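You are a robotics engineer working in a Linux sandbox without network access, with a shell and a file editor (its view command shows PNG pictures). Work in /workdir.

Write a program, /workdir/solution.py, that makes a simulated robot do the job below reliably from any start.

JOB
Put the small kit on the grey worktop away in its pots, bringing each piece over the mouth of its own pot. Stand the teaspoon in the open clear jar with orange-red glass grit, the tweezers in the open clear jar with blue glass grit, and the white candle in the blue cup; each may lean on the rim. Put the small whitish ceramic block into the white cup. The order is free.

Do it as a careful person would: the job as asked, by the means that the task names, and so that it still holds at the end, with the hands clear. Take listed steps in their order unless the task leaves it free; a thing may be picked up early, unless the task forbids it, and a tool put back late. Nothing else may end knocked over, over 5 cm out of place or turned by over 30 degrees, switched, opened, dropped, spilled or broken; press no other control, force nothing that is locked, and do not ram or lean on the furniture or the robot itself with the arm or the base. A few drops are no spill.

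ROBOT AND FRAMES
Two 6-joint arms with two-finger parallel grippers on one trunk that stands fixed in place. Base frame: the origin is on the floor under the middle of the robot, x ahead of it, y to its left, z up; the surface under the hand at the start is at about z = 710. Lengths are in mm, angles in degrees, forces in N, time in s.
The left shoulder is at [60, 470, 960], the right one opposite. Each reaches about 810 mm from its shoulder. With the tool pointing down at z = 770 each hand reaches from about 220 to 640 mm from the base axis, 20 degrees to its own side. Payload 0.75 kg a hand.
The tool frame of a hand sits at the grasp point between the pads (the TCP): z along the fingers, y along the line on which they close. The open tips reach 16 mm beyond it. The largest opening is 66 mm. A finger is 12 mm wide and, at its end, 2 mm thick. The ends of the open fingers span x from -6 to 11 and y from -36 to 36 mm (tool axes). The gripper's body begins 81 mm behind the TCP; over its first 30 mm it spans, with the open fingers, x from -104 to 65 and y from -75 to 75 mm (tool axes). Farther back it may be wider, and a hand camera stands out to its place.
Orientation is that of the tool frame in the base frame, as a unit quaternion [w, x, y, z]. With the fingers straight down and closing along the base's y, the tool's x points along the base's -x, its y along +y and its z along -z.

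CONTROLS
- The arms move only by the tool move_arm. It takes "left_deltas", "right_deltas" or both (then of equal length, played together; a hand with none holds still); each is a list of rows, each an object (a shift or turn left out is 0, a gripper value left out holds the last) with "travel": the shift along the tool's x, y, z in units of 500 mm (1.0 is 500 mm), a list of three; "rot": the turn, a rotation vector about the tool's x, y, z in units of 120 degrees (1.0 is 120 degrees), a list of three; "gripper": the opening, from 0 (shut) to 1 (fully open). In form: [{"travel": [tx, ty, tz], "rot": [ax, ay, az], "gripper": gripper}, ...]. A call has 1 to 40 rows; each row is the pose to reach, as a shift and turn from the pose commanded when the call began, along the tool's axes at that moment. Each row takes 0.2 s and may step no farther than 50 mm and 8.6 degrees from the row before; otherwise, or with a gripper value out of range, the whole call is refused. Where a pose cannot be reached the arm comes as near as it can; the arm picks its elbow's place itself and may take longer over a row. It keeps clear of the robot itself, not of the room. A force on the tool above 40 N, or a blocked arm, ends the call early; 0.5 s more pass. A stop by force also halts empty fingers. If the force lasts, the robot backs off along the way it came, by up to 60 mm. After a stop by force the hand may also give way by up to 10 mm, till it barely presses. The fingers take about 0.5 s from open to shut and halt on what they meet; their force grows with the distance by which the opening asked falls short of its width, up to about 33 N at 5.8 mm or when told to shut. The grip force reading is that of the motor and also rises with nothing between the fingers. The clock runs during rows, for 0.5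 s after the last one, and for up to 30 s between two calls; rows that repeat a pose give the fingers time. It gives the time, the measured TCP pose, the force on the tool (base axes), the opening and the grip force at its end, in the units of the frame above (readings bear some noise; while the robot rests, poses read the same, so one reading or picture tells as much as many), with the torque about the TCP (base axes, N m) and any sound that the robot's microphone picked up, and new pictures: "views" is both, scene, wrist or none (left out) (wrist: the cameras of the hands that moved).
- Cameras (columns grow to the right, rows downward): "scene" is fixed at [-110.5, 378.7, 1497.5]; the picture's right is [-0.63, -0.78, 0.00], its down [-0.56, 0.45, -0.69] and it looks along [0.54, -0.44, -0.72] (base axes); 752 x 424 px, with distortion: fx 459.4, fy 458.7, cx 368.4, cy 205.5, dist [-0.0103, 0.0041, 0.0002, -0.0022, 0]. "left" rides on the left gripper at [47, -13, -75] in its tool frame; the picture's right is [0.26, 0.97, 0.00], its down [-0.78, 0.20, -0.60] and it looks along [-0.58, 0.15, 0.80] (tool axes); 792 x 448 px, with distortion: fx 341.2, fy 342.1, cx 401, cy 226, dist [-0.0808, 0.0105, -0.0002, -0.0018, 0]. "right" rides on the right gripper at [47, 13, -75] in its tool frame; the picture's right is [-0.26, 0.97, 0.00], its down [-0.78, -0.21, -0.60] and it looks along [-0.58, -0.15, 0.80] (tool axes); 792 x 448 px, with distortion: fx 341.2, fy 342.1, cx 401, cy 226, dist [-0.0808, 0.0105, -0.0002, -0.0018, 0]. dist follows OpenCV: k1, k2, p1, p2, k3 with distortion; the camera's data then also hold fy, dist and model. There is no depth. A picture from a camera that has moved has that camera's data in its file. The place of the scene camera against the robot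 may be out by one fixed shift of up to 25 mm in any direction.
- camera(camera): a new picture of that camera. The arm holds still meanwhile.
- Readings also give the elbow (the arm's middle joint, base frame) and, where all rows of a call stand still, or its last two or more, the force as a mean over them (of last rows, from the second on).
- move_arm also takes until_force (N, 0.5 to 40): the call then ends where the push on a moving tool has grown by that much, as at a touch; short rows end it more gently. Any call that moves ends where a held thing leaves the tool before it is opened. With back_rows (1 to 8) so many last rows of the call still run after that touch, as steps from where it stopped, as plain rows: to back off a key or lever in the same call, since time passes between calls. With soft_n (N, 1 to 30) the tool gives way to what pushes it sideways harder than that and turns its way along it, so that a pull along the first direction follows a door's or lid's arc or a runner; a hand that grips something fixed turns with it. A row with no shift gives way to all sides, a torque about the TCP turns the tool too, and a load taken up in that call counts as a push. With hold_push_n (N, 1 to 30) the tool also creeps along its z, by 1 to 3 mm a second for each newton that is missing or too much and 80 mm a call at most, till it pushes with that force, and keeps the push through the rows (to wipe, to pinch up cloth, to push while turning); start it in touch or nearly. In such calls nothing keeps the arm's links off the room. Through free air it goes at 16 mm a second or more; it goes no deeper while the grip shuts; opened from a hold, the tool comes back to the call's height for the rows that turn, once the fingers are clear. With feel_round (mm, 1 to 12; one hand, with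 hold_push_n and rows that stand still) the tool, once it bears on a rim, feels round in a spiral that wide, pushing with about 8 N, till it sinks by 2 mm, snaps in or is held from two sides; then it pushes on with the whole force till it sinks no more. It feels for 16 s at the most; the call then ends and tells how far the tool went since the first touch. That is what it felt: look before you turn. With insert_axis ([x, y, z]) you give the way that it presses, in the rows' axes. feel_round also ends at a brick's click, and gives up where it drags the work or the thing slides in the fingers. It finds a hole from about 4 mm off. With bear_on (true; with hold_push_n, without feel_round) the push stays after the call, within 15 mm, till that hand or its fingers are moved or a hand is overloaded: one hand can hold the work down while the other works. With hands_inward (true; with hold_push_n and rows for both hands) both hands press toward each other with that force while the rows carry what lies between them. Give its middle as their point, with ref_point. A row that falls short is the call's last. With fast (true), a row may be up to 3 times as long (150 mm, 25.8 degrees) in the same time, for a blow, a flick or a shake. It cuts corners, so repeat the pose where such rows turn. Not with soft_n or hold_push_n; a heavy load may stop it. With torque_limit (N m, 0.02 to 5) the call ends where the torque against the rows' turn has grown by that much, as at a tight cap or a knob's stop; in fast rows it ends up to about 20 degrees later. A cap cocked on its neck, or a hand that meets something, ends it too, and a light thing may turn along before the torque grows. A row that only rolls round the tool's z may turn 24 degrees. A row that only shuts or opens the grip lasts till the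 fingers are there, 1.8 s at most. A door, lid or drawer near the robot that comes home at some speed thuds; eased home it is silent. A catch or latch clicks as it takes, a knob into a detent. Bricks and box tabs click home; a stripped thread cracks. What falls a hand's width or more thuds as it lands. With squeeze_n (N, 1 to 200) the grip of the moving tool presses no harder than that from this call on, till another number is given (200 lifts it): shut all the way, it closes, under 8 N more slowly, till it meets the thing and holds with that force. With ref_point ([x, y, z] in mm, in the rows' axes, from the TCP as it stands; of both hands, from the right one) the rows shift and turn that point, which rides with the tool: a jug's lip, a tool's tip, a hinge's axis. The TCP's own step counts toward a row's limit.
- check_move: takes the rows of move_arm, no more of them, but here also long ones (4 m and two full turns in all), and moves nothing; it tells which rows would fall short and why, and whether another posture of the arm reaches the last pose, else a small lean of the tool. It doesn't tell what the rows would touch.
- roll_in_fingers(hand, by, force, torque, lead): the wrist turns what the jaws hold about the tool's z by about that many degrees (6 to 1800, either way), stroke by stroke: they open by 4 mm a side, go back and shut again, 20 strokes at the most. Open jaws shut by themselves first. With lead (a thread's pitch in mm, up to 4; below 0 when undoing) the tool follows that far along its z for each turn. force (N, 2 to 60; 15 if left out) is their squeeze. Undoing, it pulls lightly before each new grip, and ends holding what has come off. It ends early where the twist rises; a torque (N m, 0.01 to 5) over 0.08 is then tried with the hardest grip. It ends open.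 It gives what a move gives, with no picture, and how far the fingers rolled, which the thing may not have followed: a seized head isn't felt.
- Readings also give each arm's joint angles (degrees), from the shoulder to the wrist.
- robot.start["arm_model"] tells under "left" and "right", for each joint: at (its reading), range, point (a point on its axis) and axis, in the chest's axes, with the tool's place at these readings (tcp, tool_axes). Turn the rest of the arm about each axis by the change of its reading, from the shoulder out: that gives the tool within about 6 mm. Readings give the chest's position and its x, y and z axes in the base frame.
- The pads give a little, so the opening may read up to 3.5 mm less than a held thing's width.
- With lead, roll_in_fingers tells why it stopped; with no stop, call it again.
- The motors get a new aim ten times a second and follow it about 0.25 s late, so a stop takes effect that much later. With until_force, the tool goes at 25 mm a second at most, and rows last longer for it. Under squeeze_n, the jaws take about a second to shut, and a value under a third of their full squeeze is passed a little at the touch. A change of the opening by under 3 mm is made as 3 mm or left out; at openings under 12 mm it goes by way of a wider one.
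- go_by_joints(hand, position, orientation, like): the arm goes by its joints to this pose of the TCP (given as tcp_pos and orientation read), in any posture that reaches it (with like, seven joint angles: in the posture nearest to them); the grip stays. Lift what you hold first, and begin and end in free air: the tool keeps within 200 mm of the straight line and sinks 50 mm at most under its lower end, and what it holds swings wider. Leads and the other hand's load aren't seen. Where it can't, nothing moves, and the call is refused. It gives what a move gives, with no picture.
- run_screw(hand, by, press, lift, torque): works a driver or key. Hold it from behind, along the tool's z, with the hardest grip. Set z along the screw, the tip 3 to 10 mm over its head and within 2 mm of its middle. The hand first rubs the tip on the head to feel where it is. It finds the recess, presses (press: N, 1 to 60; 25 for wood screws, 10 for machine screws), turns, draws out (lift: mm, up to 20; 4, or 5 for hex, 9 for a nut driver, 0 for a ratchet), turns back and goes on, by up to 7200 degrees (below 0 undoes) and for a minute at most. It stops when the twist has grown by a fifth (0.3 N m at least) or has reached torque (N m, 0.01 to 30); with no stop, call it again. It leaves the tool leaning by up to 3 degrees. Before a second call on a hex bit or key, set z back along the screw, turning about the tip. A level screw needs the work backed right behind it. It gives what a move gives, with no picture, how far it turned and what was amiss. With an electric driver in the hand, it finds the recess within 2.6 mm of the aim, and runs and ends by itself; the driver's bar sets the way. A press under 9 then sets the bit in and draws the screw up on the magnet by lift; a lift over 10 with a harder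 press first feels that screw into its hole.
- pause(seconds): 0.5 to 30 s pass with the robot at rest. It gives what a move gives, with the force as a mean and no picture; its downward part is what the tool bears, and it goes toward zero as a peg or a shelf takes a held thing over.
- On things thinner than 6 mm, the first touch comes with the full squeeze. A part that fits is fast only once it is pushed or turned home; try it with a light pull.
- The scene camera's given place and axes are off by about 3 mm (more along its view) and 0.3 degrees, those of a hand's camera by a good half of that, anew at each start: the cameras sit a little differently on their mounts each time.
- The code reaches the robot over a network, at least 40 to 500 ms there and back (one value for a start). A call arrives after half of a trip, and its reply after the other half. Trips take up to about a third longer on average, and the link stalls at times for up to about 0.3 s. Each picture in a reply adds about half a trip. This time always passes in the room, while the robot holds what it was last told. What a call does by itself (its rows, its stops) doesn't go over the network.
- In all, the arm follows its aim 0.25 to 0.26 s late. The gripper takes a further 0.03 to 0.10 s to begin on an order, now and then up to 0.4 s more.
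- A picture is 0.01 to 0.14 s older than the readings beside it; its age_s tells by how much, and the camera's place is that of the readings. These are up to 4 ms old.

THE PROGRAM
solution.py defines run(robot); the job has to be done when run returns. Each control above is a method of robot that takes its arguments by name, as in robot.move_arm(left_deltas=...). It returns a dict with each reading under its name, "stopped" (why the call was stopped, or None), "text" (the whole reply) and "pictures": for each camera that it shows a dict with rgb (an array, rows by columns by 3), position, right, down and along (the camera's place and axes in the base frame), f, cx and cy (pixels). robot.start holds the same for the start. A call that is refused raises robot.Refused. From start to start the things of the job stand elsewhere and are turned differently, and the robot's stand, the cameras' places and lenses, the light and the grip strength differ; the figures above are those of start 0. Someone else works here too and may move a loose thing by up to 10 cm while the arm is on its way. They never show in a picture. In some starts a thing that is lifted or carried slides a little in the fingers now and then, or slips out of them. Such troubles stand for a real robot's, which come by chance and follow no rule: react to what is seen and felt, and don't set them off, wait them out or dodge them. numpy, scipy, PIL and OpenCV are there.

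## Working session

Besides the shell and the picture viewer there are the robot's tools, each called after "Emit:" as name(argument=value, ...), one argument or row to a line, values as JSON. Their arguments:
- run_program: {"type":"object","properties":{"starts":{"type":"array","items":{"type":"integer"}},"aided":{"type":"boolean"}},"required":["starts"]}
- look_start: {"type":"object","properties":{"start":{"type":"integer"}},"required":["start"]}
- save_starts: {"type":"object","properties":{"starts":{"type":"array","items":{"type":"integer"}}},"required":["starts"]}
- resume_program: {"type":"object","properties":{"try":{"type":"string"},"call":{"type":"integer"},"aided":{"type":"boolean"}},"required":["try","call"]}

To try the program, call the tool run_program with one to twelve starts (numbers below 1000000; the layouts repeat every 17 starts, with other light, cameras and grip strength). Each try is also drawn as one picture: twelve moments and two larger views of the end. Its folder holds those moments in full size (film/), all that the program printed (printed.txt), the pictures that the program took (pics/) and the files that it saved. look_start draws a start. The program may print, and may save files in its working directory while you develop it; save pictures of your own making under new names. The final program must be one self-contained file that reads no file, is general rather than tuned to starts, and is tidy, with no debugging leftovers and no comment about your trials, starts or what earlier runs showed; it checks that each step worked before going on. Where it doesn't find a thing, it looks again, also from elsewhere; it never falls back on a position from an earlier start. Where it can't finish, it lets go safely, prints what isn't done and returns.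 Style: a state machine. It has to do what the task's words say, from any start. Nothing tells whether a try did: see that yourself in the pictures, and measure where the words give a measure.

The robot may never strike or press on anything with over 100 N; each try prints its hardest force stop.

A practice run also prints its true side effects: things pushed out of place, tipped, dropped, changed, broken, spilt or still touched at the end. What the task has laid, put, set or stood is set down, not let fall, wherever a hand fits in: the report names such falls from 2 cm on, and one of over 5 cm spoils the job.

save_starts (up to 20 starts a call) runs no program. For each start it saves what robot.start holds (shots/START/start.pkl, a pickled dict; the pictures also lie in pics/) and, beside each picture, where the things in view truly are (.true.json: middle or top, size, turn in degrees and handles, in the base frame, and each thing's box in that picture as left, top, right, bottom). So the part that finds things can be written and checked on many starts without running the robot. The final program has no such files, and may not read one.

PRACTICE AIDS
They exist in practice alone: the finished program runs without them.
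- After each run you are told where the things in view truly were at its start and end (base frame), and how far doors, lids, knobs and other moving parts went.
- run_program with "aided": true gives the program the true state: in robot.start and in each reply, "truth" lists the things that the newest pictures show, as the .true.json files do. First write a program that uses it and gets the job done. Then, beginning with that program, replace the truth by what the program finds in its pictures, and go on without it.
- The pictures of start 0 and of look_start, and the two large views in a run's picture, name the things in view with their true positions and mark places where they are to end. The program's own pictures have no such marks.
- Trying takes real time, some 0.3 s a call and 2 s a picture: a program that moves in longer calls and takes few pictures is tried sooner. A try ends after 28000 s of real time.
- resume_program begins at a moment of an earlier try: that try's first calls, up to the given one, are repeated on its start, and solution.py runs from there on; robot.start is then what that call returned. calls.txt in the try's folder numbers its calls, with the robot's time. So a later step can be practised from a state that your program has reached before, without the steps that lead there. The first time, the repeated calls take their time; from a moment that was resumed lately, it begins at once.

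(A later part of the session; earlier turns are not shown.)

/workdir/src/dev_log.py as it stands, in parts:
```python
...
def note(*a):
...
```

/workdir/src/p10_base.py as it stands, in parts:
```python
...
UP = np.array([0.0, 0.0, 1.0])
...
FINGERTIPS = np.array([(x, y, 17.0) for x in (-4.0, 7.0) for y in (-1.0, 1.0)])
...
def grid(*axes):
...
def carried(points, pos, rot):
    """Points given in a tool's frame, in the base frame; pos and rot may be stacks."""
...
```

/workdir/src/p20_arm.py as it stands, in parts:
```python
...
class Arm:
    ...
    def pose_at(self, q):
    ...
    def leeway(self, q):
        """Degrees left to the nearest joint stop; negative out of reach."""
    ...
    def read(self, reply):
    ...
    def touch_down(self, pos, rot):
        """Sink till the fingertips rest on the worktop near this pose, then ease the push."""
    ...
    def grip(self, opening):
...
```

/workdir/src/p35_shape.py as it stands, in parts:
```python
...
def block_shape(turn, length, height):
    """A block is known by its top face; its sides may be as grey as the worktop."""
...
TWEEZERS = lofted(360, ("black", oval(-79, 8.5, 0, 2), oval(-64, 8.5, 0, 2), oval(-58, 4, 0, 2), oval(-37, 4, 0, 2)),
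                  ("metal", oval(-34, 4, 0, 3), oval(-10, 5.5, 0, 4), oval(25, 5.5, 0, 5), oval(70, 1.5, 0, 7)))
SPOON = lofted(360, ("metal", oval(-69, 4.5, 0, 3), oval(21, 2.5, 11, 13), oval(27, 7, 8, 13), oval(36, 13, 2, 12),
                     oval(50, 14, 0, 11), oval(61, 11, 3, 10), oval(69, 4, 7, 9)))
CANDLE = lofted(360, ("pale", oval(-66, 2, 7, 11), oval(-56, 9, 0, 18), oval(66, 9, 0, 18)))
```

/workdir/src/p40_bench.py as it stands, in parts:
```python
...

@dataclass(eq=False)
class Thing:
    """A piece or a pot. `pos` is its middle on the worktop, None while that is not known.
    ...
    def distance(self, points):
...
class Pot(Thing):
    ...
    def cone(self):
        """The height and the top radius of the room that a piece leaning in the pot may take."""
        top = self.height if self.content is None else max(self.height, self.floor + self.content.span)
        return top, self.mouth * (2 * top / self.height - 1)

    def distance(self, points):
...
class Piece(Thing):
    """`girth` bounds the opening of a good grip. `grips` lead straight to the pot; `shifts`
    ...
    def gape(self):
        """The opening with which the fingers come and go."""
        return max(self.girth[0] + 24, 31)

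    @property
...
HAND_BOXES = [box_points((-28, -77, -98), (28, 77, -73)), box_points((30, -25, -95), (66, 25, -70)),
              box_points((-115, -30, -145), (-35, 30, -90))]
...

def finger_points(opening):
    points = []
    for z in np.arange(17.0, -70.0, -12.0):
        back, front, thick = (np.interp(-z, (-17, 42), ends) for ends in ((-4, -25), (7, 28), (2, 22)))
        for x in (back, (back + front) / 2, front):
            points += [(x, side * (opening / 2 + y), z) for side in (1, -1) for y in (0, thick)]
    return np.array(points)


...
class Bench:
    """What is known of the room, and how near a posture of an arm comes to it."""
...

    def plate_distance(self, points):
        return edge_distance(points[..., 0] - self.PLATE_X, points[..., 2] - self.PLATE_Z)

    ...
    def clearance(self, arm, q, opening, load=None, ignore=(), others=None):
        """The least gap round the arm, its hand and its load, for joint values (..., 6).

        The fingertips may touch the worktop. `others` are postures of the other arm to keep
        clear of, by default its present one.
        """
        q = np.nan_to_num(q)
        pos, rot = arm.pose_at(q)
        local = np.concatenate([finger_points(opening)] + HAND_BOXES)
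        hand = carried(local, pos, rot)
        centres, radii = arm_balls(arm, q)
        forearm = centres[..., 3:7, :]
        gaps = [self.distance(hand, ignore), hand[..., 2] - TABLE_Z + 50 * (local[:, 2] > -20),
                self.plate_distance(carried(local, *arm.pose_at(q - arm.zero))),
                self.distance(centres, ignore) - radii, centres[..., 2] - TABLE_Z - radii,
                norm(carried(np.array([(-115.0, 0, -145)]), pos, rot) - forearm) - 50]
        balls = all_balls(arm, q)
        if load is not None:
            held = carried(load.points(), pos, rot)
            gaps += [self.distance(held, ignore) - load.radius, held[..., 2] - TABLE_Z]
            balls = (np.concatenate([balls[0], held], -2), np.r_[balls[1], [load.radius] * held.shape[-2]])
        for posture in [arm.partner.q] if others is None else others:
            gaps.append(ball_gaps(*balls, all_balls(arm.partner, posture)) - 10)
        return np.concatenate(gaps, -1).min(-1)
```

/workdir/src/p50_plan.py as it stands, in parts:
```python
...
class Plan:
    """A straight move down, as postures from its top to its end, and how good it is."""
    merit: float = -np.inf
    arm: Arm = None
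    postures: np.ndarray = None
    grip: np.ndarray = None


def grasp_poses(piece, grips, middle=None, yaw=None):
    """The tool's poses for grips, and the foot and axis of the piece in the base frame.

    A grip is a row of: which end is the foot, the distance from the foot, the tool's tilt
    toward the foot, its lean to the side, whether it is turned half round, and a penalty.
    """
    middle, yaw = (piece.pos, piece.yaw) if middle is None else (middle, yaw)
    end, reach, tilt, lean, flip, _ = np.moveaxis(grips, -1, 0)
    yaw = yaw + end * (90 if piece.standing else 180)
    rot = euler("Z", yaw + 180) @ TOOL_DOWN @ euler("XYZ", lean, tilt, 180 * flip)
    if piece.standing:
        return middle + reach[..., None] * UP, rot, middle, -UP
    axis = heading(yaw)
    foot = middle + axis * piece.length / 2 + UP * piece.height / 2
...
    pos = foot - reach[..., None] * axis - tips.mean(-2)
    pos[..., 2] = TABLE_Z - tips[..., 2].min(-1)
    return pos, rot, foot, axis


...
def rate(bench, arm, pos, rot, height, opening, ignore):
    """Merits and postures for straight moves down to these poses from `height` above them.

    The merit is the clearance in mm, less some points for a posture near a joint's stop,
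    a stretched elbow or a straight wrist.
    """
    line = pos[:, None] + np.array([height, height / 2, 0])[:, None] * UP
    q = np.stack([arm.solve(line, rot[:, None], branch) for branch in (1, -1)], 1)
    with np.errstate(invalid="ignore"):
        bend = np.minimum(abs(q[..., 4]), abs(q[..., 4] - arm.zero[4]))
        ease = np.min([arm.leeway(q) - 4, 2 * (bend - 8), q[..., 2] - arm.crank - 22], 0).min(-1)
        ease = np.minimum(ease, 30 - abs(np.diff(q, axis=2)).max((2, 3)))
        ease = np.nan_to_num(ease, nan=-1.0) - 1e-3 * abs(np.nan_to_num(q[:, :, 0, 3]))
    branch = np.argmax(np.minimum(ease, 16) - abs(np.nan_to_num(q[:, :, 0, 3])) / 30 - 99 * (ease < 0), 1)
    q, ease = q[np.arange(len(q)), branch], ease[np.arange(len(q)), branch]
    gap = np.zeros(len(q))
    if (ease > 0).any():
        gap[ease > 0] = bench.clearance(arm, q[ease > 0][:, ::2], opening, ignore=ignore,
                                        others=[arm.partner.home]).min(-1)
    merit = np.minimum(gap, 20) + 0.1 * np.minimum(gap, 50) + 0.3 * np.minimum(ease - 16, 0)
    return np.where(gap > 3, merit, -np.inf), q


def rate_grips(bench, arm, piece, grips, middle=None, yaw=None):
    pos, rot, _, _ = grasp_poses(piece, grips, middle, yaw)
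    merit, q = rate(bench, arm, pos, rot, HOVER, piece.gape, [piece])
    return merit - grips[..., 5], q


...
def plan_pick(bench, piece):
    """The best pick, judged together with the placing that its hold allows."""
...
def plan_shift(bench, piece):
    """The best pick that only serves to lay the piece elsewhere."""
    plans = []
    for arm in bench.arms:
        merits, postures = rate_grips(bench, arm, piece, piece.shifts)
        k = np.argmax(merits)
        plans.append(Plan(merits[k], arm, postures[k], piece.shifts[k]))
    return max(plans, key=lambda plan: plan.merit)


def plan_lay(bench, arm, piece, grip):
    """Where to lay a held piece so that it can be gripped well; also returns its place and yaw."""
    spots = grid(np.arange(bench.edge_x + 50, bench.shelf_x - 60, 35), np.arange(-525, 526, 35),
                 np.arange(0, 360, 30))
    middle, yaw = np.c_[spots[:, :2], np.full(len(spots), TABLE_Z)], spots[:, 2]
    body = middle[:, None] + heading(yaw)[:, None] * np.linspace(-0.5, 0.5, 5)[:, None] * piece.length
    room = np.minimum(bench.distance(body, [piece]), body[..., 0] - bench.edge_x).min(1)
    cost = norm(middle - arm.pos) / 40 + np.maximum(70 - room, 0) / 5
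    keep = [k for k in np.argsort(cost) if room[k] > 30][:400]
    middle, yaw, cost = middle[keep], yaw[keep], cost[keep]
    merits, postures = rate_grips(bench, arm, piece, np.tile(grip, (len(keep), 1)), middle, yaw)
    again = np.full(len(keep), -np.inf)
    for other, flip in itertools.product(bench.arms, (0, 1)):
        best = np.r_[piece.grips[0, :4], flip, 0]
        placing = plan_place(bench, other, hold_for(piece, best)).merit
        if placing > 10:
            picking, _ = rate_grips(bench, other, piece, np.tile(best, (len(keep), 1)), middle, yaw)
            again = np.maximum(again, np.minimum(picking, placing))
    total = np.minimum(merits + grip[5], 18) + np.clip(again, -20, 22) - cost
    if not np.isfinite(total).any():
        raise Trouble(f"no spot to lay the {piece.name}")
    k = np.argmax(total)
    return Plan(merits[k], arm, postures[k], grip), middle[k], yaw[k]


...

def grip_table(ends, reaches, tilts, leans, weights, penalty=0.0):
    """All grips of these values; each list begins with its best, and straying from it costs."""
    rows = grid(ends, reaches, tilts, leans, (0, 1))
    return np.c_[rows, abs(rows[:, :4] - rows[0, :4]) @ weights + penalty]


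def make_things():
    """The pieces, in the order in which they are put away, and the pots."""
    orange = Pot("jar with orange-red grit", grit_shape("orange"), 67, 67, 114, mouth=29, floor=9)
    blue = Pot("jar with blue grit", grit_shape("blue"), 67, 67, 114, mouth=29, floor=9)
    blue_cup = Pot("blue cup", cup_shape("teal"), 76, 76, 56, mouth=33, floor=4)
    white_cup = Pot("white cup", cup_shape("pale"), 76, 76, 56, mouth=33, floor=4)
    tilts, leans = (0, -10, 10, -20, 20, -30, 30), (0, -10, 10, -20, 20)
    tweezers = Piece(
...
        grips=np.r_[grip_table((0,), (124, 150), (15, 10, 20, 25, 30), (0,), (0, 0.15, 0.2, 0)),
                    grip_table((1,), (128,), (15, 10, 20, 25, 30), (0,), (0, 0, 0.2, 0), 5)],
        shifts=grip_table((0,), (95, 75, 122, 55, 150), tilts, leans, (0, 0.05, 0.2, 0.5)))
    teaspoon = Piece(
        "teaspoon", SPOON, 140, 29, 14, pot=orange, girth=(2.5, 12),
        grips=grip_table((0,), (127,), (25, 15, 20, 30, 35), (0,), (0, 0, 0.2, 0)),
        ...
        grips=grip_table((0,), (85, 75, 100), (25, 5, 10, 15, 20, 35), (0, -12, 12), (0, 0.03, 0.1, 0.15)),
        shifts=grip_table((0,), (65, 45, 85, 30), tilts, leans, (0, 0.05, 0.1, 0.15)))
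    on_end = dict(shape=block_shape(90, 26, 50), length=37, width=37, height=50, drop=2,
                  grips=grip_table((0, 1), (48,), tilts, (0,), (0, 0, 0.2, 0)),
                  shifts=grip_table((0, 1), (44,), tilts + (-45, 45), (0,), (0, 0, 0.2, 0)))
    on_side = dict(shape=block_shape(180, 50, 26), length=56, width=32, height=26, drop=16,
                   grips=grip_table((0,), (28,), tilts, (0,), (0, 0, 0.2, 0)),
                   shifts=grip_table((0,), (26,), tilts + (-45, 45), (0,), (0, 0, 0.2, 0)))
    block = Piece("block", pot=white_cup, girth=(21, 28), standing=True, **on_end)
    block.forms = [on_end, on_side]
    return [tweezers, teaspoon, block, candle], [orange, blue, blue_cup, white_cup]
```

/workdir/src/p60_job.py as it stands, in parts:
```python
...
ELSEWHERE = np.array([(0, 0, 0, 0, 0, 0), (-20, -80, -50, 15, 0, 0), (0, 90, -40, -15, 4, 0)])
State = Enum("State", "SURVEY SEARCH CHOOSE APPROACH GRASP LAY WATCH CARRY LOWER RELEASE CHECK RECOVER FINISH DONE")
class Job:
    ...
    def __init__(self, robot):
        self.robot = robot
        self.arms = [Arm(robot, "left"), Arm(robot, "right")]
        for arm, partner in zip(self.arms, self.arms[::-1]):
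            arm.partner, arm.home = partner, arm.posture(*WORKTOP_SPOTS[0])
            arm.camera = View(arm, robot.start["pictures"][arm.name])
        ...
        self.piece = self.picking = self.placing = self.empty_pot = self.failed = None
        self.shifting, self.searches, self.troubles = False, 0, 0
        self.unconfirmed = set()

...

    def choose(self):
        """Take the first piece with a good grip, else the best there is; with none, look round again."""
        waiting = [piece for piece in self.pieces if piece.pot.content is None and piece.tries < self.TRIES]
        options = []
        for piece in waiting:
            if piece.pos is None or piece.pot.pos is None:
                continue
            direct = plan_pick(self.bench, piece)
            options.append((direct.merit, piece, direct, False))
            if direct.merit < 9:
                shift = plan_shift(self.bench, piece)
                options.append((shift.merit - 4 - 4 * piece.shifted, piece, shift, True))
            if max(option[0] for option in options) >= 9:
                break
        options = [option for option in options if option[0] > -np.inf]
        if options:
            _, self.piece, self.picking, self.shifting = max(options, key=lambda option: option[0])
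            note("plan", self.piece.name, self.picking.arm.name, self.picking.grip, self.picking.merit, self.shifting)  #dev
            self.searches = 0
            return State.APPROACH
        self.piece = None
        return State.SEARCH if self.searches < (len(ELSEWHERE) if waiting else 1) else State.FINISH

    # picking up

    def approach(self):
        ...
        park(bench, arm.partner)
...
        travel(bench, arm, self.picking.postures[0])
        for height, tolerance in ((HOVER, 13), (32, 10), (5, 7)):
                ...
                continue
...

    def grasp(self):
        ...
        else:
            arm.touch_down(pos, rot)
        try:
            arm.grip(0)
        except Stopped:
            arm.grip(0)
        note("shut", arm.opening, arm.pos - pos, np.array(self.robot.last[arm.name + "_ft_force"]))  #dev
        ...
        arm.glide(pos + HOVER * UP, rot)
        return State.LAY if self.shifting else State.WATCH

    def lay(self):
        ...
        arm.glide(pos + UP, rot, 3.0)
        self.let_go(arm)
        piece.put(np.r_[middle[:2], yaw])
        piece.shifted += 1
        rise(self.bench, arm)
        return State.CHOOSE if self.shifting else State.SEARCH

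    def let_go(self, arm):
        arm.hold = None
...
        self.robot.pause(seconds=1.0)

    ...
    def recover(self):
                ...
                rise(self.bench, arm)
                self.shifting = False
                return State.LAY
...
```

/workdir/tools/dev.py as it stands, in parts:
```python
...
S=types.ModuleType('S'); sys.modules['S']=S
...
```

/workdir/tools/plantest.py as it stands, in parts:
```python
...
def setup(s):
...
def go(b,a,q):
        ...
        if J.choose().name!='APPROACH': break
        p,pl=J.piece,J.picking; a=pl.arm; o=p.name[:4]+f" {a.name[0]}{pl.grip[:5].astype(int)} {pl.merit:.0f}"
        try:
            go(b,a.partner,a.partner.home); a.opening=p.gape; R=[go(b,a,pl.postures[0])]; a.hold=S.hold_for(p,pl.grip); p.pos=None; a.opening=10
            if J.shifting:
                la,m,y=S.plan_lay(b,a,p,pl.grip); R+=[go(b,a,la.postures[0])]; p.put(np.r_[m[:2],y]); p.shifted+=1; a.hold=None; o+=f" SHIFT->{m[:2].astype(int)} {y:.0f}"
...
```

View /workdir/view/a.png

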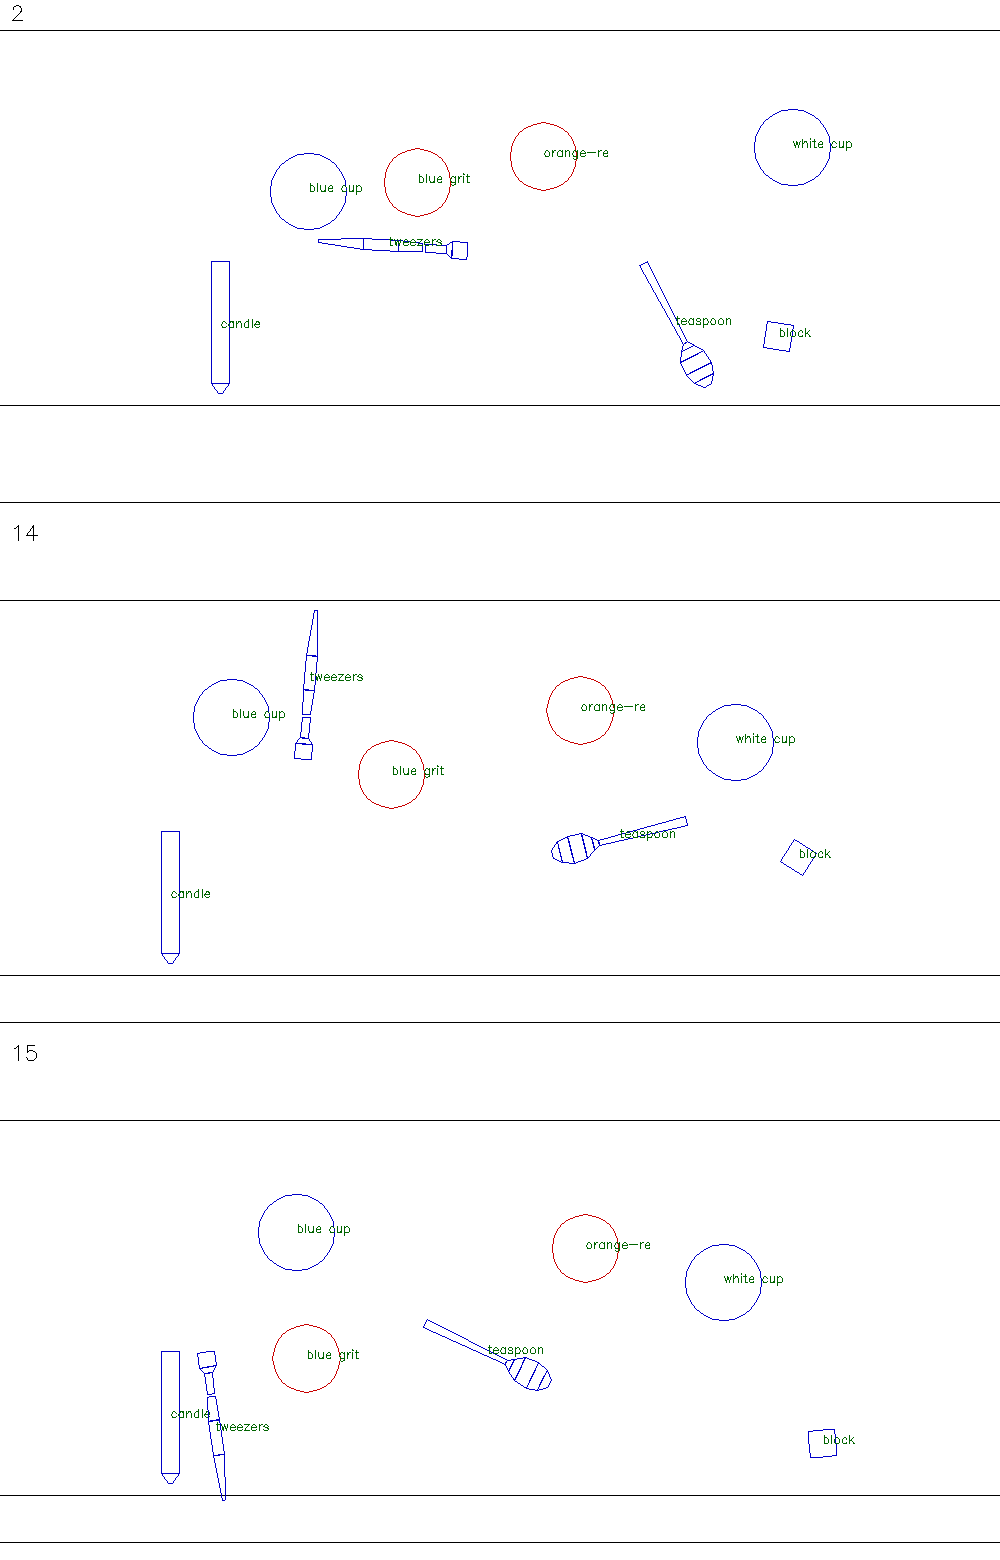

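```bash
cd /workdir && cat > /tmp/t.py <<'E'
import sys; sys.path.insert(0,'/workdir/tools')
from plantest import *
for s in (2,14):
    J=setup(s); b=J.bench; p=J.pieces[0]
    G=S.grip_table((0,),(95,40,55,65,75,85,105,115,124,150),(0,-10,10,-20,20,-30,30,-40,40,50),(0,-10,10,-20,20,-30,30),(0,0,0,0))
    for gape in (31,22):
      S.Piece.gape=gape
      for a in J.arms:
        t0=time.time(); m,q=S.rate_grips(b,a,p,G)
        for k in np.argsort(-m)[:4]:
            if m[k]==-np.inf: continue
            loc=np.concatenate([S.finger_points(gape)]+S.HAND_BOXES); H=S.carried(loc,*a.pose_at(q[k,-1])); d=b.distance(H,[p]); j=d.argmin()
            print(s,gape,a.name,G[k,:5],round(m[k],1),'gap',b.clearance(a,q[k],gape,ignore=[p],others=[]),loc[j],H[j],round(d[j]),'lee',a.leeway(q[k]),round(time.time()-t0,1))
E
python3 /tmp/t.py
```

```text
2 31 left [  0. 150.  10. -30.   1.] 20.3 gap [31.  31.  23.9] [-28. -77. -73.] [450.8  53.7 833. ] 24 lee [23.6 18.8 13.3] 0.3
2 31 left [  0. 150.  10. -30.   0.] 20.2 gap [31. 31. 24.] [ 28.  77. -73.] [450.8  50.7 832.6] 25 lee [23.  18.2 12.7] 0.3
2 31 left [  0. 124.  20. -30.   1.] 18.2 gap [19.3 19.3 19.3] [ -4.  -17.5  17. ] [446.4  71.8 724.5] 19 lee [20.5 15.7 10.2] 0.4
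2 31 left [  0. 124.  20. -30.   0.] 18.0 gap [19.3 19.3 19.3] [ 7.  17.5 17. ] [446.4  71.8 724.5] 19 lee [19.9 15.1  9.5] 0.4
2 31 right [  0. 150.  20. -20.   0.] 20.2 gap [30.3 30.3 22.7] [-28.  77. -73.] [472.8 -20.  809.8] 23 lee [21.8 18.6 13.2] 0.1
2 31 right [  0. 150.  20. -20.   1.] 20.1 gap [30.3 30.3 22. ] [-28. -77. -73.] [469.8  35.8 828.8] 22 lee [22.8 18.2 12.9] 0.1
2 31 right [  0. 150.  20. -30.   0.] 19.7 gap [31.5 31.5 19.6] [ 7.  17.5 17. ] [444.6  45.8 724.5] 32 lee [24.7 19.7 14. ] 0.1
2 31 right [  0. 150.  20. -30.   1.] 19.7 gap [31.5 31.5 19.6] [ -4.  -17.5  17. ] [444.6  45.8 724.5] 32 lee [24.4 19.4 13.7] 0.1
2 22 left [  0. 150.  10. -30.   0.] 20.3 gap [34.1 34.1 25.2] [ 28.  77. -73.] [450.8  50.7 832.6] 25 lee [23.  18.2 12.7] 0.3
2 22 left [  0. 150.  10. -30.   1.] 20.3 gap [34.1 34.1 23.9] [-28. -77. -73.] [450.8  53.7 833. ] 24 lee [23.6 18.8 13.3] 0.3
2 22 left [  0.  65. -10. -30.   0.] 20.1 gap [30.2 30.2 20.4] [-28.  77. -73.] [454.8 111.7 833. ] 20 lee [42.6 36.3 29.4] 0.3
2 22 left [  0.  65. -10. -30.   1.] 19.9 gap [30.2 30.2 20.9] [-21.1 -29.3 -31. ] [441.8 156.7 765.5] 21 lee [33.4 36.4 29.5] 0.3
2 22 right [  0. 150.  20. -30.   0.] 20.3 gap [34.6 34.6 21.9] [ 7. 13. 17.] [440.7  46.1 722.3] 35 lee [24.7 19.7 14. ] 0.1
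2 22 right [  0. 150.  20. -30.   1.] 20.3 gap [34.6 34.6 21.9] [ -4. -13.  17.] [440.7  46.1 722.3] 35 lee [24.4 19.4 13.7] 0.1
2 22 right [  0. 150.  20. -20.   0.] 20.2 gap [33.6 33.6 22.7] [-28.  77. -73.] [472.8 -20.  809.8] 23 lee [21.8 18.6 13.2] 0.1
2 22 right [  0. 150.  20. -20.   1.] 20.1 gap [33.6 33.6 22. ] [-28. -77. -73.] [469.8  35.8 828.8] 22 lee [22.8 18.2 12.9] 0.1
14 31 left [  0. 150.  40. -20.   1.] 9.1 gap [36.2 17.6  9.6] [-21.1  33.8 -31. ] [440.6 247.4 751.7] 10 lee [47.9 39.8 31.3] 0.3
14 31 left [ 0. 40. 20.  0.  0.] 8.1 gap [7.7 7.7 7.7] [ 66. -25. -70.] [592.3 209.8 815.7] 8 lee [29.  24.2 18.8] 0.3
14 31 left [ 0. 40. 30. 10.  0.] 7.9 gap [27.2 10.6  7.6] [ -55.   30. -145.] [425.6 150.1 818.7] 8 lee [29.4 24.3 18.5] 0.3
14 31 left [ 0. 75. 10. 10.  0.] 7.9 gap [26.6 12.9  8.2] [ -75.    30.  -108.3] [423.5 150.6 815.1] 8 lee [25.9 21.5 16.3] 0.3
14 22 left [  0. 150.  40. -20.   1.] 11.7 gap [40.4 21.2 12. ] [-21.1  29.3 -31. ] [440.2 243.2 753.2] 12 lee [47.9 39.8 31.3] 0.4
14 22 left [ 0. 40. 30.  0.  0.] 10.6 gap [26.2 19.   9.6] [-25. -33. -67.] [497.5 226.1 772.2] 10 lee [32.4 27.1 21.2] 0.4
14 22 left [  0. 150.  40. -30.   1.] 9.6 gap [43.1 16.8  8.7] [-21.1  29.3 -31. ] [440.7 249.1 745.3] 9 lee [47.3 38.7 29.8] 0.4
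14 22 left [ 0. 55. 20.  0.  0.] 9.6 gap [22.7 21.8  8.7] [-25. -33. -55.] [497.9 226.1 770.5] 9 lee [31.3 26.4 20.9] 0.4
```

```bash
cd /workdir && python3 - <<'E'
def sub(p,a,b):
    s=open(p).read(); assert a in s,(p,a); open(p,'w').write(s.replace(a,b))
P='src/p40_bench.py'
sub(P,'''        top = self.height if self.content is None else max(self.height, self.floor + self.content.span)
        return top, self.mouth * (2 * top / self.height - 1)
''','''        if self.content is None or self.content.standing:
            return self.height, self.mouth
        lean = np.arctan2(1.7 * self.mouth, self.height - self.floor)
        return self.floor + self.content.span, self.content.span * np.sin(lean) - 0.4 * self.mouth
''')
sub(P,'''        return max(self.girth[0] + 24, 31)
''','''        return self.girth[1] + 18
''')
sub(P,'"""The opening with which the fingers come and go."""','"""The opening with which the fingers let it go in its pot."""')
sub(P,'''def finger_points(opening):
    points = []''','''def hand_points(opening):
    """Points on the hand's skin; `opening` may be an array."""
    points, sides = [], []''')
sub(P,'''            points += [(x, side * (opening / 2 + y), z) for side in (1, -1) for y in (0, thick)]
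    return np.array(points)
''','''            points += [(x, side * y, z) for side in (1, -1) for y in (0, thick)]
            sides += [(0, side / 2, 0) for side in (1, 1, -1, -1)]
    body = np.concatenate(HAND_BOXES)
    return np.r_[points, body] + np.multiply.outer(opening, np.r_[sides, 0 * body])
''')
sub(P,'np.concatenate([finger_points(opening)] + HAND_BOXES)','hand_points(opening)')
sub(P,'local[:, 2] > -20','local[..., 2] > -20')
P='src/p50_plan.py'
sub(P,'''    A grip is a row of: which end is the foot, the distance from the foot, the tool's tilt
    toward the foot, its lean to the side, whether it is turned half round, and a penalty.
''','''    A grip is a row of: which end is the foot, the distance from the foot, the tool's tilt toward
    the foot, its lean to the side, whether it is turned half round, the opening and a penalty.
''')
sub(P,'end, reach, tilt, lean, flip, _ = np','end, reach, tilt, lean, flip, opening, _ = np')
sub(P,'''    tips = carried(FINGERTIPS * [1, (piece.girth[0] + piece.girth[1]) / 4, 1], np.zeros(3), rot)
''','''    tips = carried(FINGERTIPS + np.multiply.outer(opening / 2, FINGERTIPS * [0, 1, 0]), np.zeros(3), rot)
''')
sub(P,'''        gap[ease > 0] = bench.clearance(arm, q[ease > 0][:, ::2], opening, ignore=ignore,
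                                        others=[arm.partner.home]).min(-1)''','''        opening = np.broadcast_to(opening, len(q))[ease > 0, None]
        gap[ease > 0] = bench.clearance(arm, q[ease > 0], opening, ignore=ignore, others=[arm.partner.home]).min(-1)''')
sub(P,'HOVER, piece.gape, [piece])\n    return merit - grips[..., 5], q','HOVER, grips[:, OPENING], [piece])\n    return merit - grips[:, PENALTY], q')
s=open(P).read().replace('grip[5]','grip[PENALTY]').replace('np.r_[piece.grips[0, :4], flip, 0]','np.r_[piece.grips[0, :4], flip, piece.grips[0, OPENING], 0]')
s=s.replace('''@dataclass
class Hold:''','''LEAN, OPENING, PENALTY = 3, 5, 6
GOOD_MERIT = 9.0


@dataclass
class Hold:''')
i,j=s.index('def grip_table'),s.index('def make_things')
s=s[:i]+'''def grip_table(ends, reaches, tilts, leans, openings, weights, penalty=0.0):
    """All grips of these values. Each list begins with its best; straying from it costs by the weights."""
    rows = grid(ends, reaches, tilts, leans, (0, 1), openings)
    return np.c_[rows, abs(rows - rows[0])[:, [1, 2, 3, 5]] @ weights + penalty]


'''+s[j:]
i,j=s.index('    tilts, leans = (0'),s.index('    block = Piece(')
s=s[:i]+'''    steep, tilts, leans = (15, 10, 20, 25, 30), (0, -8, 8, -16, 16, -24, 24, -32, 32), (0, -10, 10, -20, 20)
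    tweezers = Piece(
        "tweezers", TWEEZERS, 159, 18, 5, pot=blue, girth=(2, 18),
        grips=np.r_[grip_table((0,), (124,), steep, (0,), (28,), (0, 0.2, 0, 0)),
                    grip_table((0,), (150,), steep, (0,), (33,), (0, 0.2, 0, 0), 4),
                    grip_table((1,), (128,), steep, (0,), (28,), (0, 0.2, 0, 0), 5)],
        shifts=np.r_[grip_table((0,), (90, 75, 65, 55, 42), tilts, leans, (30, 22), (0.03, 0.08, 0.3, 0.15)),
                     grip_table((0,), (122, 105), tilts, (0,), (30, 21), (0, 0.08, 0, 0.15), 1)])
    teaspoon = Piece(
        "teaspoon", SPOON, 140, 29, 14, pot=orange, girth=(2, 12),
        grips=grip_table((0,), (127,), (25, 15, 20, 30, 35), (0,), (28,), (0, 0.2, 0, 0)),
        shifts=grip_table((0,), (70, 55, 90, 110), tilts, leans, (28, 20), (0.05, 0.08, 0.3, 0.15)))
    candle = Piece(
        "candle", CANDLE, 134, 18, 18, pot=blue_cup, girth=(13, 20),
        grips=grip_table((0,), (85, 75, 100), (25, 5, 10, 15, 20, 35), (0, -12, 12), (38,), (0.03, 0.1, 0.15, 0)),
        shifts=grip_table((0,), (65, 45, 85, 30), tilts, leans, (38, 30), (0.05, 0.08, 0.15, 0.15)))
    on_end = dict(shape=block_shape(90, 26, 50), length=37, width=37, height=50, drop=2,
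                  grips=grip_table((0, 1), (48,), tilts, (0,), (46,), (0, 0.2, 0, 0)),
                  shifts=grip_table((0, 1), (48,), tilts + (-45, 45), (0,), (46, 39), (0, 0.1, 0, 0.15)))
    on_side = dict(shape=block_shape(180, 50, 26), length=56, width=32, height=26, drop=16,
                   grips=grip_table((0,), (28,), tilts, (0,), (46,), (0, 0.2, 0, 0)),
                   shifts=grip_table((0,), (26,), tilts + (-45, 45), leans, (46, 39), (0, 0.1, 0.2, 0.15)))
'''+s[j:]
s=s.replace('''def plan_lay(''','''def plan_grip(bench, piece):
    """A pick that leads straight to the pot if there is a good one, else the better of the two kinds."""
    direct = plan_pick(bench, piece)
    if direct.merit >= GOOD_MERIT:
        return direct
    shift = plan_shift(bench, piece)
    return shift if shift.merit - 3 - 4 * piece.shifted > direct.merit else direct


def plan_lay(''')
s=s.replace("plans.append(Plan(merits[k], arm, postures[k], piece.shifts[k]))","plans.append(Plan(merits[k], arm, postures[k], piece.shifts[k], shifting=True))")
s=s.replace("    grip: np.ndarray = None\n","    grip: np.ndarray = None\n    shifting: bool = False\n")
open(P,'w').write(s)
P='src/p60_job.py'
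s=open(P).read()
i,j=s.index('    def choose('),s.index('    # picking up')
s=s[:i]+'''    def choose(self):
        """Take the first piece that no other piece is in the way of; with none, look round again."""
        waiting = [piece for piece in self.pieces if piece.pot.content is None and piece.tries < self.TRIES]
        cleared = self.bench.with_only(self.pots)
        self.piece, self.picking = None, Plan()
        for piece in waiting:
            if piece.pos is None or piece.pot.pos is None:
                continue
            plan = plan_grip(self.bench, piece)
            hindered = plan.merit < GOOD_MERIT and plan_grip(cleared, piece).merit >= plan.merit + 3
            if not hindered or plan.merit > self.picking.merit:
                self.piece, self.picking = piece, plan
            if not hindered:
                break
        if self.piece is None:
            return State.SEARCH if self.searches < (len(ELSEWHERE) if waiting else 1) else State.FINISH
        note("plan", self.piece.name, self.picking.arm.name, self.picking.grip, self.picking.merit, self.picking.shifting)  #dev
        self.searches = 0
        return State.APPROACH

'''+s[j:]
s=s.replace("self.shifting, self.searches, self.troubles = False, 0, 0","self.searches = self.troubles = 0")
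s=s.replace("State.LAY if self.shifting","State.LAY if self.picking.shifting").replace("State.CHOOSE if self.shifting","State.CHOOSE if self.picking.shifting").replace("self.shifting = False","self.picking.shifting = False")
s=s.replace("        arm.grip(piece.gape)\n        travel","        arm.grip(self.picking.grip[OPENING])\n        travel")
s=s.replace('''            arm.touch_down(pos, rot)
''','''            arm.touch_down(pos, rot)
            if self.picking.grip[LEAN]:
                arm.grip(self.picking.grip[OPENING] - 9)
                arm.touch_down(pos - 1.5 * UP, rot)
''')
s=s.replace('''    def let_go(self, arm):
        arm.hold = None
        arm.grip(self.piece.gape)''','''    def let_go(self, arm, opening):
        arm.hold = None
        arm.grip(opening)''')
s=s.replace('''        self.let_go(arm)
        piece.put''','''        self.let_go(arm, self.picking.grip[OPENING])
        piece.put''').replace('''        self.let_go(arm)
        self.piece.pot.content''','''        self.let_go(arm, self.piece.gape)
        self.piece.pot.content''').replace("        self.let_go(arm)\n\n    def finish","        self.let_go(arm, self.picking.grip[OPENING])\n\n    def finish")
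open(P,'w').write(s)
sub('src/p40_bench.py','''    def plate_distance''','''    def with_only(self, things):
        bench = Bench(self.arms, things)
        bench.shelf_x, bench.edge_x = self.shelf_x, self.edge_x
        return bench

    def plate_distance''')
sub('src/p50_plan.py','''FINGERTIPS + np.multiply.outer(opening / 2, FINGERTIPS * [0, 1, 0]), np.zeros(3), rot)''','''FINGERTIPS + np.multiply.outer(opening / 2, FINGERTIPS * [0, 1, 0]), np.zeros(3), rot)''')
sub('tools/plantest.py','J.shifting','pl.shifting'); sub('tools/plantest.py','pl.grip[:5]','pl.grip[:6]'); sub('tools/plantest.py','a.opening=p.gape; R=','a.opening=pl.grip[5]; R=')
E
export OMP_NUM_THREADS=1; (python3 tools/plantest.py 0 1 2 3 4 5 6 7 8 > /tmp/a.txt 2>&1 & python3 tools/plantest.py 9 10 11 12 13 14 15 16 >/tmp/b.txt 2>&1; wait); cat /tmp/a.txt /tmp/b.txt
```

```text
0 twee l[ 0 150 10 0 0 33] 18 w522 11221 | teas l[ 0 127 25 0 1 28] 21 w522 11211 | bloc r[ 0 48 8 0 0 46] 22 w363 11111 | cand l[ 0 85 25 12 1 38] 20 w149 11211  8.5
1 twee l[ 1 128 20 0 0 28] 16 w401 11211 | teas r[ 0 127 25 0 1 28] 21 w380 11211 | bloc r[ 1 48 0 0 0 46] 25 w306 11111 | cand l[ 0 85 25 12 1 38] 21 w277 11211  5.6
2 twee l[ 0 55 -8 -20 1 22] 1 SHIFT->[360 105] 90 12 | twee r[ 0 150 15 0 0 33] 18 w667 11211 | teas r[ 0 127 15 0 1 28] 16 w575 11111 | bloc r[ 0 48 0 0 0 46] 25 w128 11111 | cand l[ 0 85 25 12 1 38] 21 w350 11211  6.2
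3 twee l[ 0 150 10 0 1 33] 19 w199 11111 | teas l[ 0 127 20 0 1 28] 18 w419 11211 | bloc r[ 1 48 0 0 1 46] 23 w110 11111 | cand l[ 0 75 35 -12 1 38] 19 w69 11211  3.9
4 twee l[ 0 150 10 0 0 33] 16 w423 11211 | teas r[ 0 110 16 -10 1 28] 16 SHIFT->[310 105] 90 11 | teas r[ 0 127 25 0 1 28] 21 w313 11211 | bloc r[ 1 48 0 0 0 46] 25 w6 11111 | cand l[ 0 65 0 0 1 38] 25 SHIFT->[310 315] 270 11 | cand l[ 0 85 25 0 0 38] 22 w228 11221  8.5
5 twee l[ 0 90 0 0 1 30] 23 SHIFT->[310 35] 270 11 | twee l[ 0 150 15 0 0 33] 20 w287 11211 | teas r[ 0 127 25 0 1 28] 21 w549 11211 | bloc r[ 1 48 0 0 0 46] 25 w292 11111 | cand l[ 0 75 25 12 1 38] 10 w539 12212  8.9
6 twee l[ 0 124 15 0 0 28] 15 w408 11211 | teas r[ 0 70 16 0 1 28] 23 SHIFT->[310 -70] 90 11 | teas r[ 0 127 25 0 1 28] 21 w504 11211 | bloc r[ 0 48 8 0 0 46] 20 w302 11111 | cand l[ 0 65 0 0 1 38] 25 SHIFT->[310 315] 90 11 | cand l[ 0 100 25 0 0 38] 23 w56 21221  8.0
7 twee l[ 0 150 15 0 1 33] 18 w445 11211 | teas r[ 0 70 -16 0 0 28] 22 SHIFT->[ 330 -385] 150 11 | teas r[ 0 127 25 0 1 28] 21 w444 11211 | bloc r[ 0 48 0 0 1 46] 25 w48 11111 | cand l[ 0 30 0 0 1 38] 23 SHIFT->[295 280] 90 11 | cand l[ 0 85 25 0 1 38] 23 w4 12212  9.3
8 twee l[ 0 124 20 0 0 28] 16 w348 11211 | teas r[ 0 70 -24 0 0 28] 22 SHIFT->[345 -35] 300 11 | teas l[ 0 127 25 0 1 28] 20 w321 21211 | bloc r[ 1 48 -8 0 1 46] 21 w237 11111 | cand l[ 0 65 0 0 1 38] 25 SHIFT->[310 315] 90 11 | cand l[ 0 85 25 0 1 38] 23 w197 11221  8.2
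9 twee l[ 0 65 -8 0 0 30] 21 SHIFT->[380 245] 180 12 | twee l[  0 150  15   0   1  33] 18 w465 !!no free way for the left arm LEFT 9.8
10 twee l[ 0 150 15 0 0 33] 19 w496 11211 | teas r[ 0 70 -16 0 1 28] 21 SHIFT->[275 35] 270 11 | teas l[ 0 127 25 0 0 28] 19 w382 11211 | bloc r[ 0 48 0 0 0 46] 25 w235 11111 | cand l[ 0 65 0 0 1 38] 25 SHIFT->[310 315] 90 11 | cand l[ 0 100 25 0 0 38] 23 w61 11211  7.7
11 twee l[ 0 150 15 0 1 33] 14 w468 11211 | teas r[ 0 127 25 0 1 28] 21 w416 11211 | bloc r[ 1 48 -8 0 1 46] 21 w323 11111 | cand l[ 0 85 25 12 1 38] 20 w237 11211  5.6
12 twee l[ 0 150 15 0 0 33] 20 w736 11211 | teas r[ 0 127 25 0 1 28] 21 w349 11211 | bloc r[ 0 48 -8 0 1 46] 21 w27 11111 | cand l[ 0 85 25 12 1 38] 21 w244 11211  5.0
13 twee l[ 1 128 20 0 1 28] 16 w418 11211 | teas r[ 0 127 25 0 1 28] 21 w626 11211 | bloc r[ 0 48 8 0 0 46] 21 w550 11111 | cand l[ 0 85 25 12 1 38] 20 w192 11221  5.8
14 twee l[ 0 42 24 0 0 22] 9 SHIFT->[450 420] 330 12 | twee l[ 0 150 10 0 1 33] 18 w646 11211 | teas r[ 0 70 0 0 1 28] 22 SHIFT->[345 -70] 90 11 | teas r[ 0 127 25 0 1 28] 21 w292 11211 | bloc r[ 0 48 0 0 0 46] 25 w71 11111 | cand l[ 0 65 0 0 1 38] 25 SHIFT->[310 315] 270 11 | cand l[ 0 85 25 0 0 38] 22 w307 11121  9.2
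15 twee l[ 0 55 0 0 0 22] 17 SHIFT->[380 420] 180 11 | twee l[ 0 124 15 0 0 28] 15 w141 11211 | teas l[ 0 70 16 0 1 28] 21 SHIFT->[380 0] 30 12 | teas r[ 0 127 25 0 1 28] 21 w227 11211 | bloc r[ 0 48 0 0 1 46] 23 w103 11111 | cand l[ 0 65 0 -10 1 38] 21 SHIFT->[310 385] 270 11 | cand l[ 0 85 25 0 1 38] 23 w337 11211  7.7
16 twee l[ 0 42 0 0 0 30] 22 SHIFT->[380 490] 180 11 | twee l[ 0 124 15 0 0 28] 15 w264 11211 | teas l[ 0 70 0 10 1 28] 19 SHIFT->[310 140] 90 12 | teas r[ 0 127 25 0 0 28] 21 w533 11211 | bloc r[ 1 48 -16 0 1 46] 17 w91 12111 | cand l[ 0 65 0 0 1 38] 25 SHIFT->[310 385] 270 11 | cand l[ 0 100 25 0 0 38] 23 w160 11211  9.0
```

```bash
cd /workdir && wc -l src/*.py && cat build.py
```

```text
   44 src/dev_log.py
   85 src/p10_base.py
  202 src/p20_arm.py
  174 src/p30_view.py
   65 src/p35_shape.py
  201 src/p40_bench.py
  250 src/p45_sight.py
  286 src/p50_plan.py
  336 src/p60_job.py
   39 src/x_common.py
   25 src/x_survey.py
   55 src/x_survey2.py
   93 src/x_try1.py
 1855 total
#!/usr/bin/env python3
"""build.py final | dev | <experiment file>"""
import sys,glob,re
mode=sys.argv[1]
parts=sorted(glob.glob('/workdir/src/p*.py'))
s=''.join(open(p).read() for p in parts)
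if mode=='final':
    s=''.join(l for l in s.splitlines(True) if '#dev' not in l)
else:
    if mode!='dev': s+='\n\n'+open(mode).read()
    s+=open('/workdir/src/dev_log.py').read()
open('/workdir/solution.py','w').write(s.rstrip()+'\n')
```

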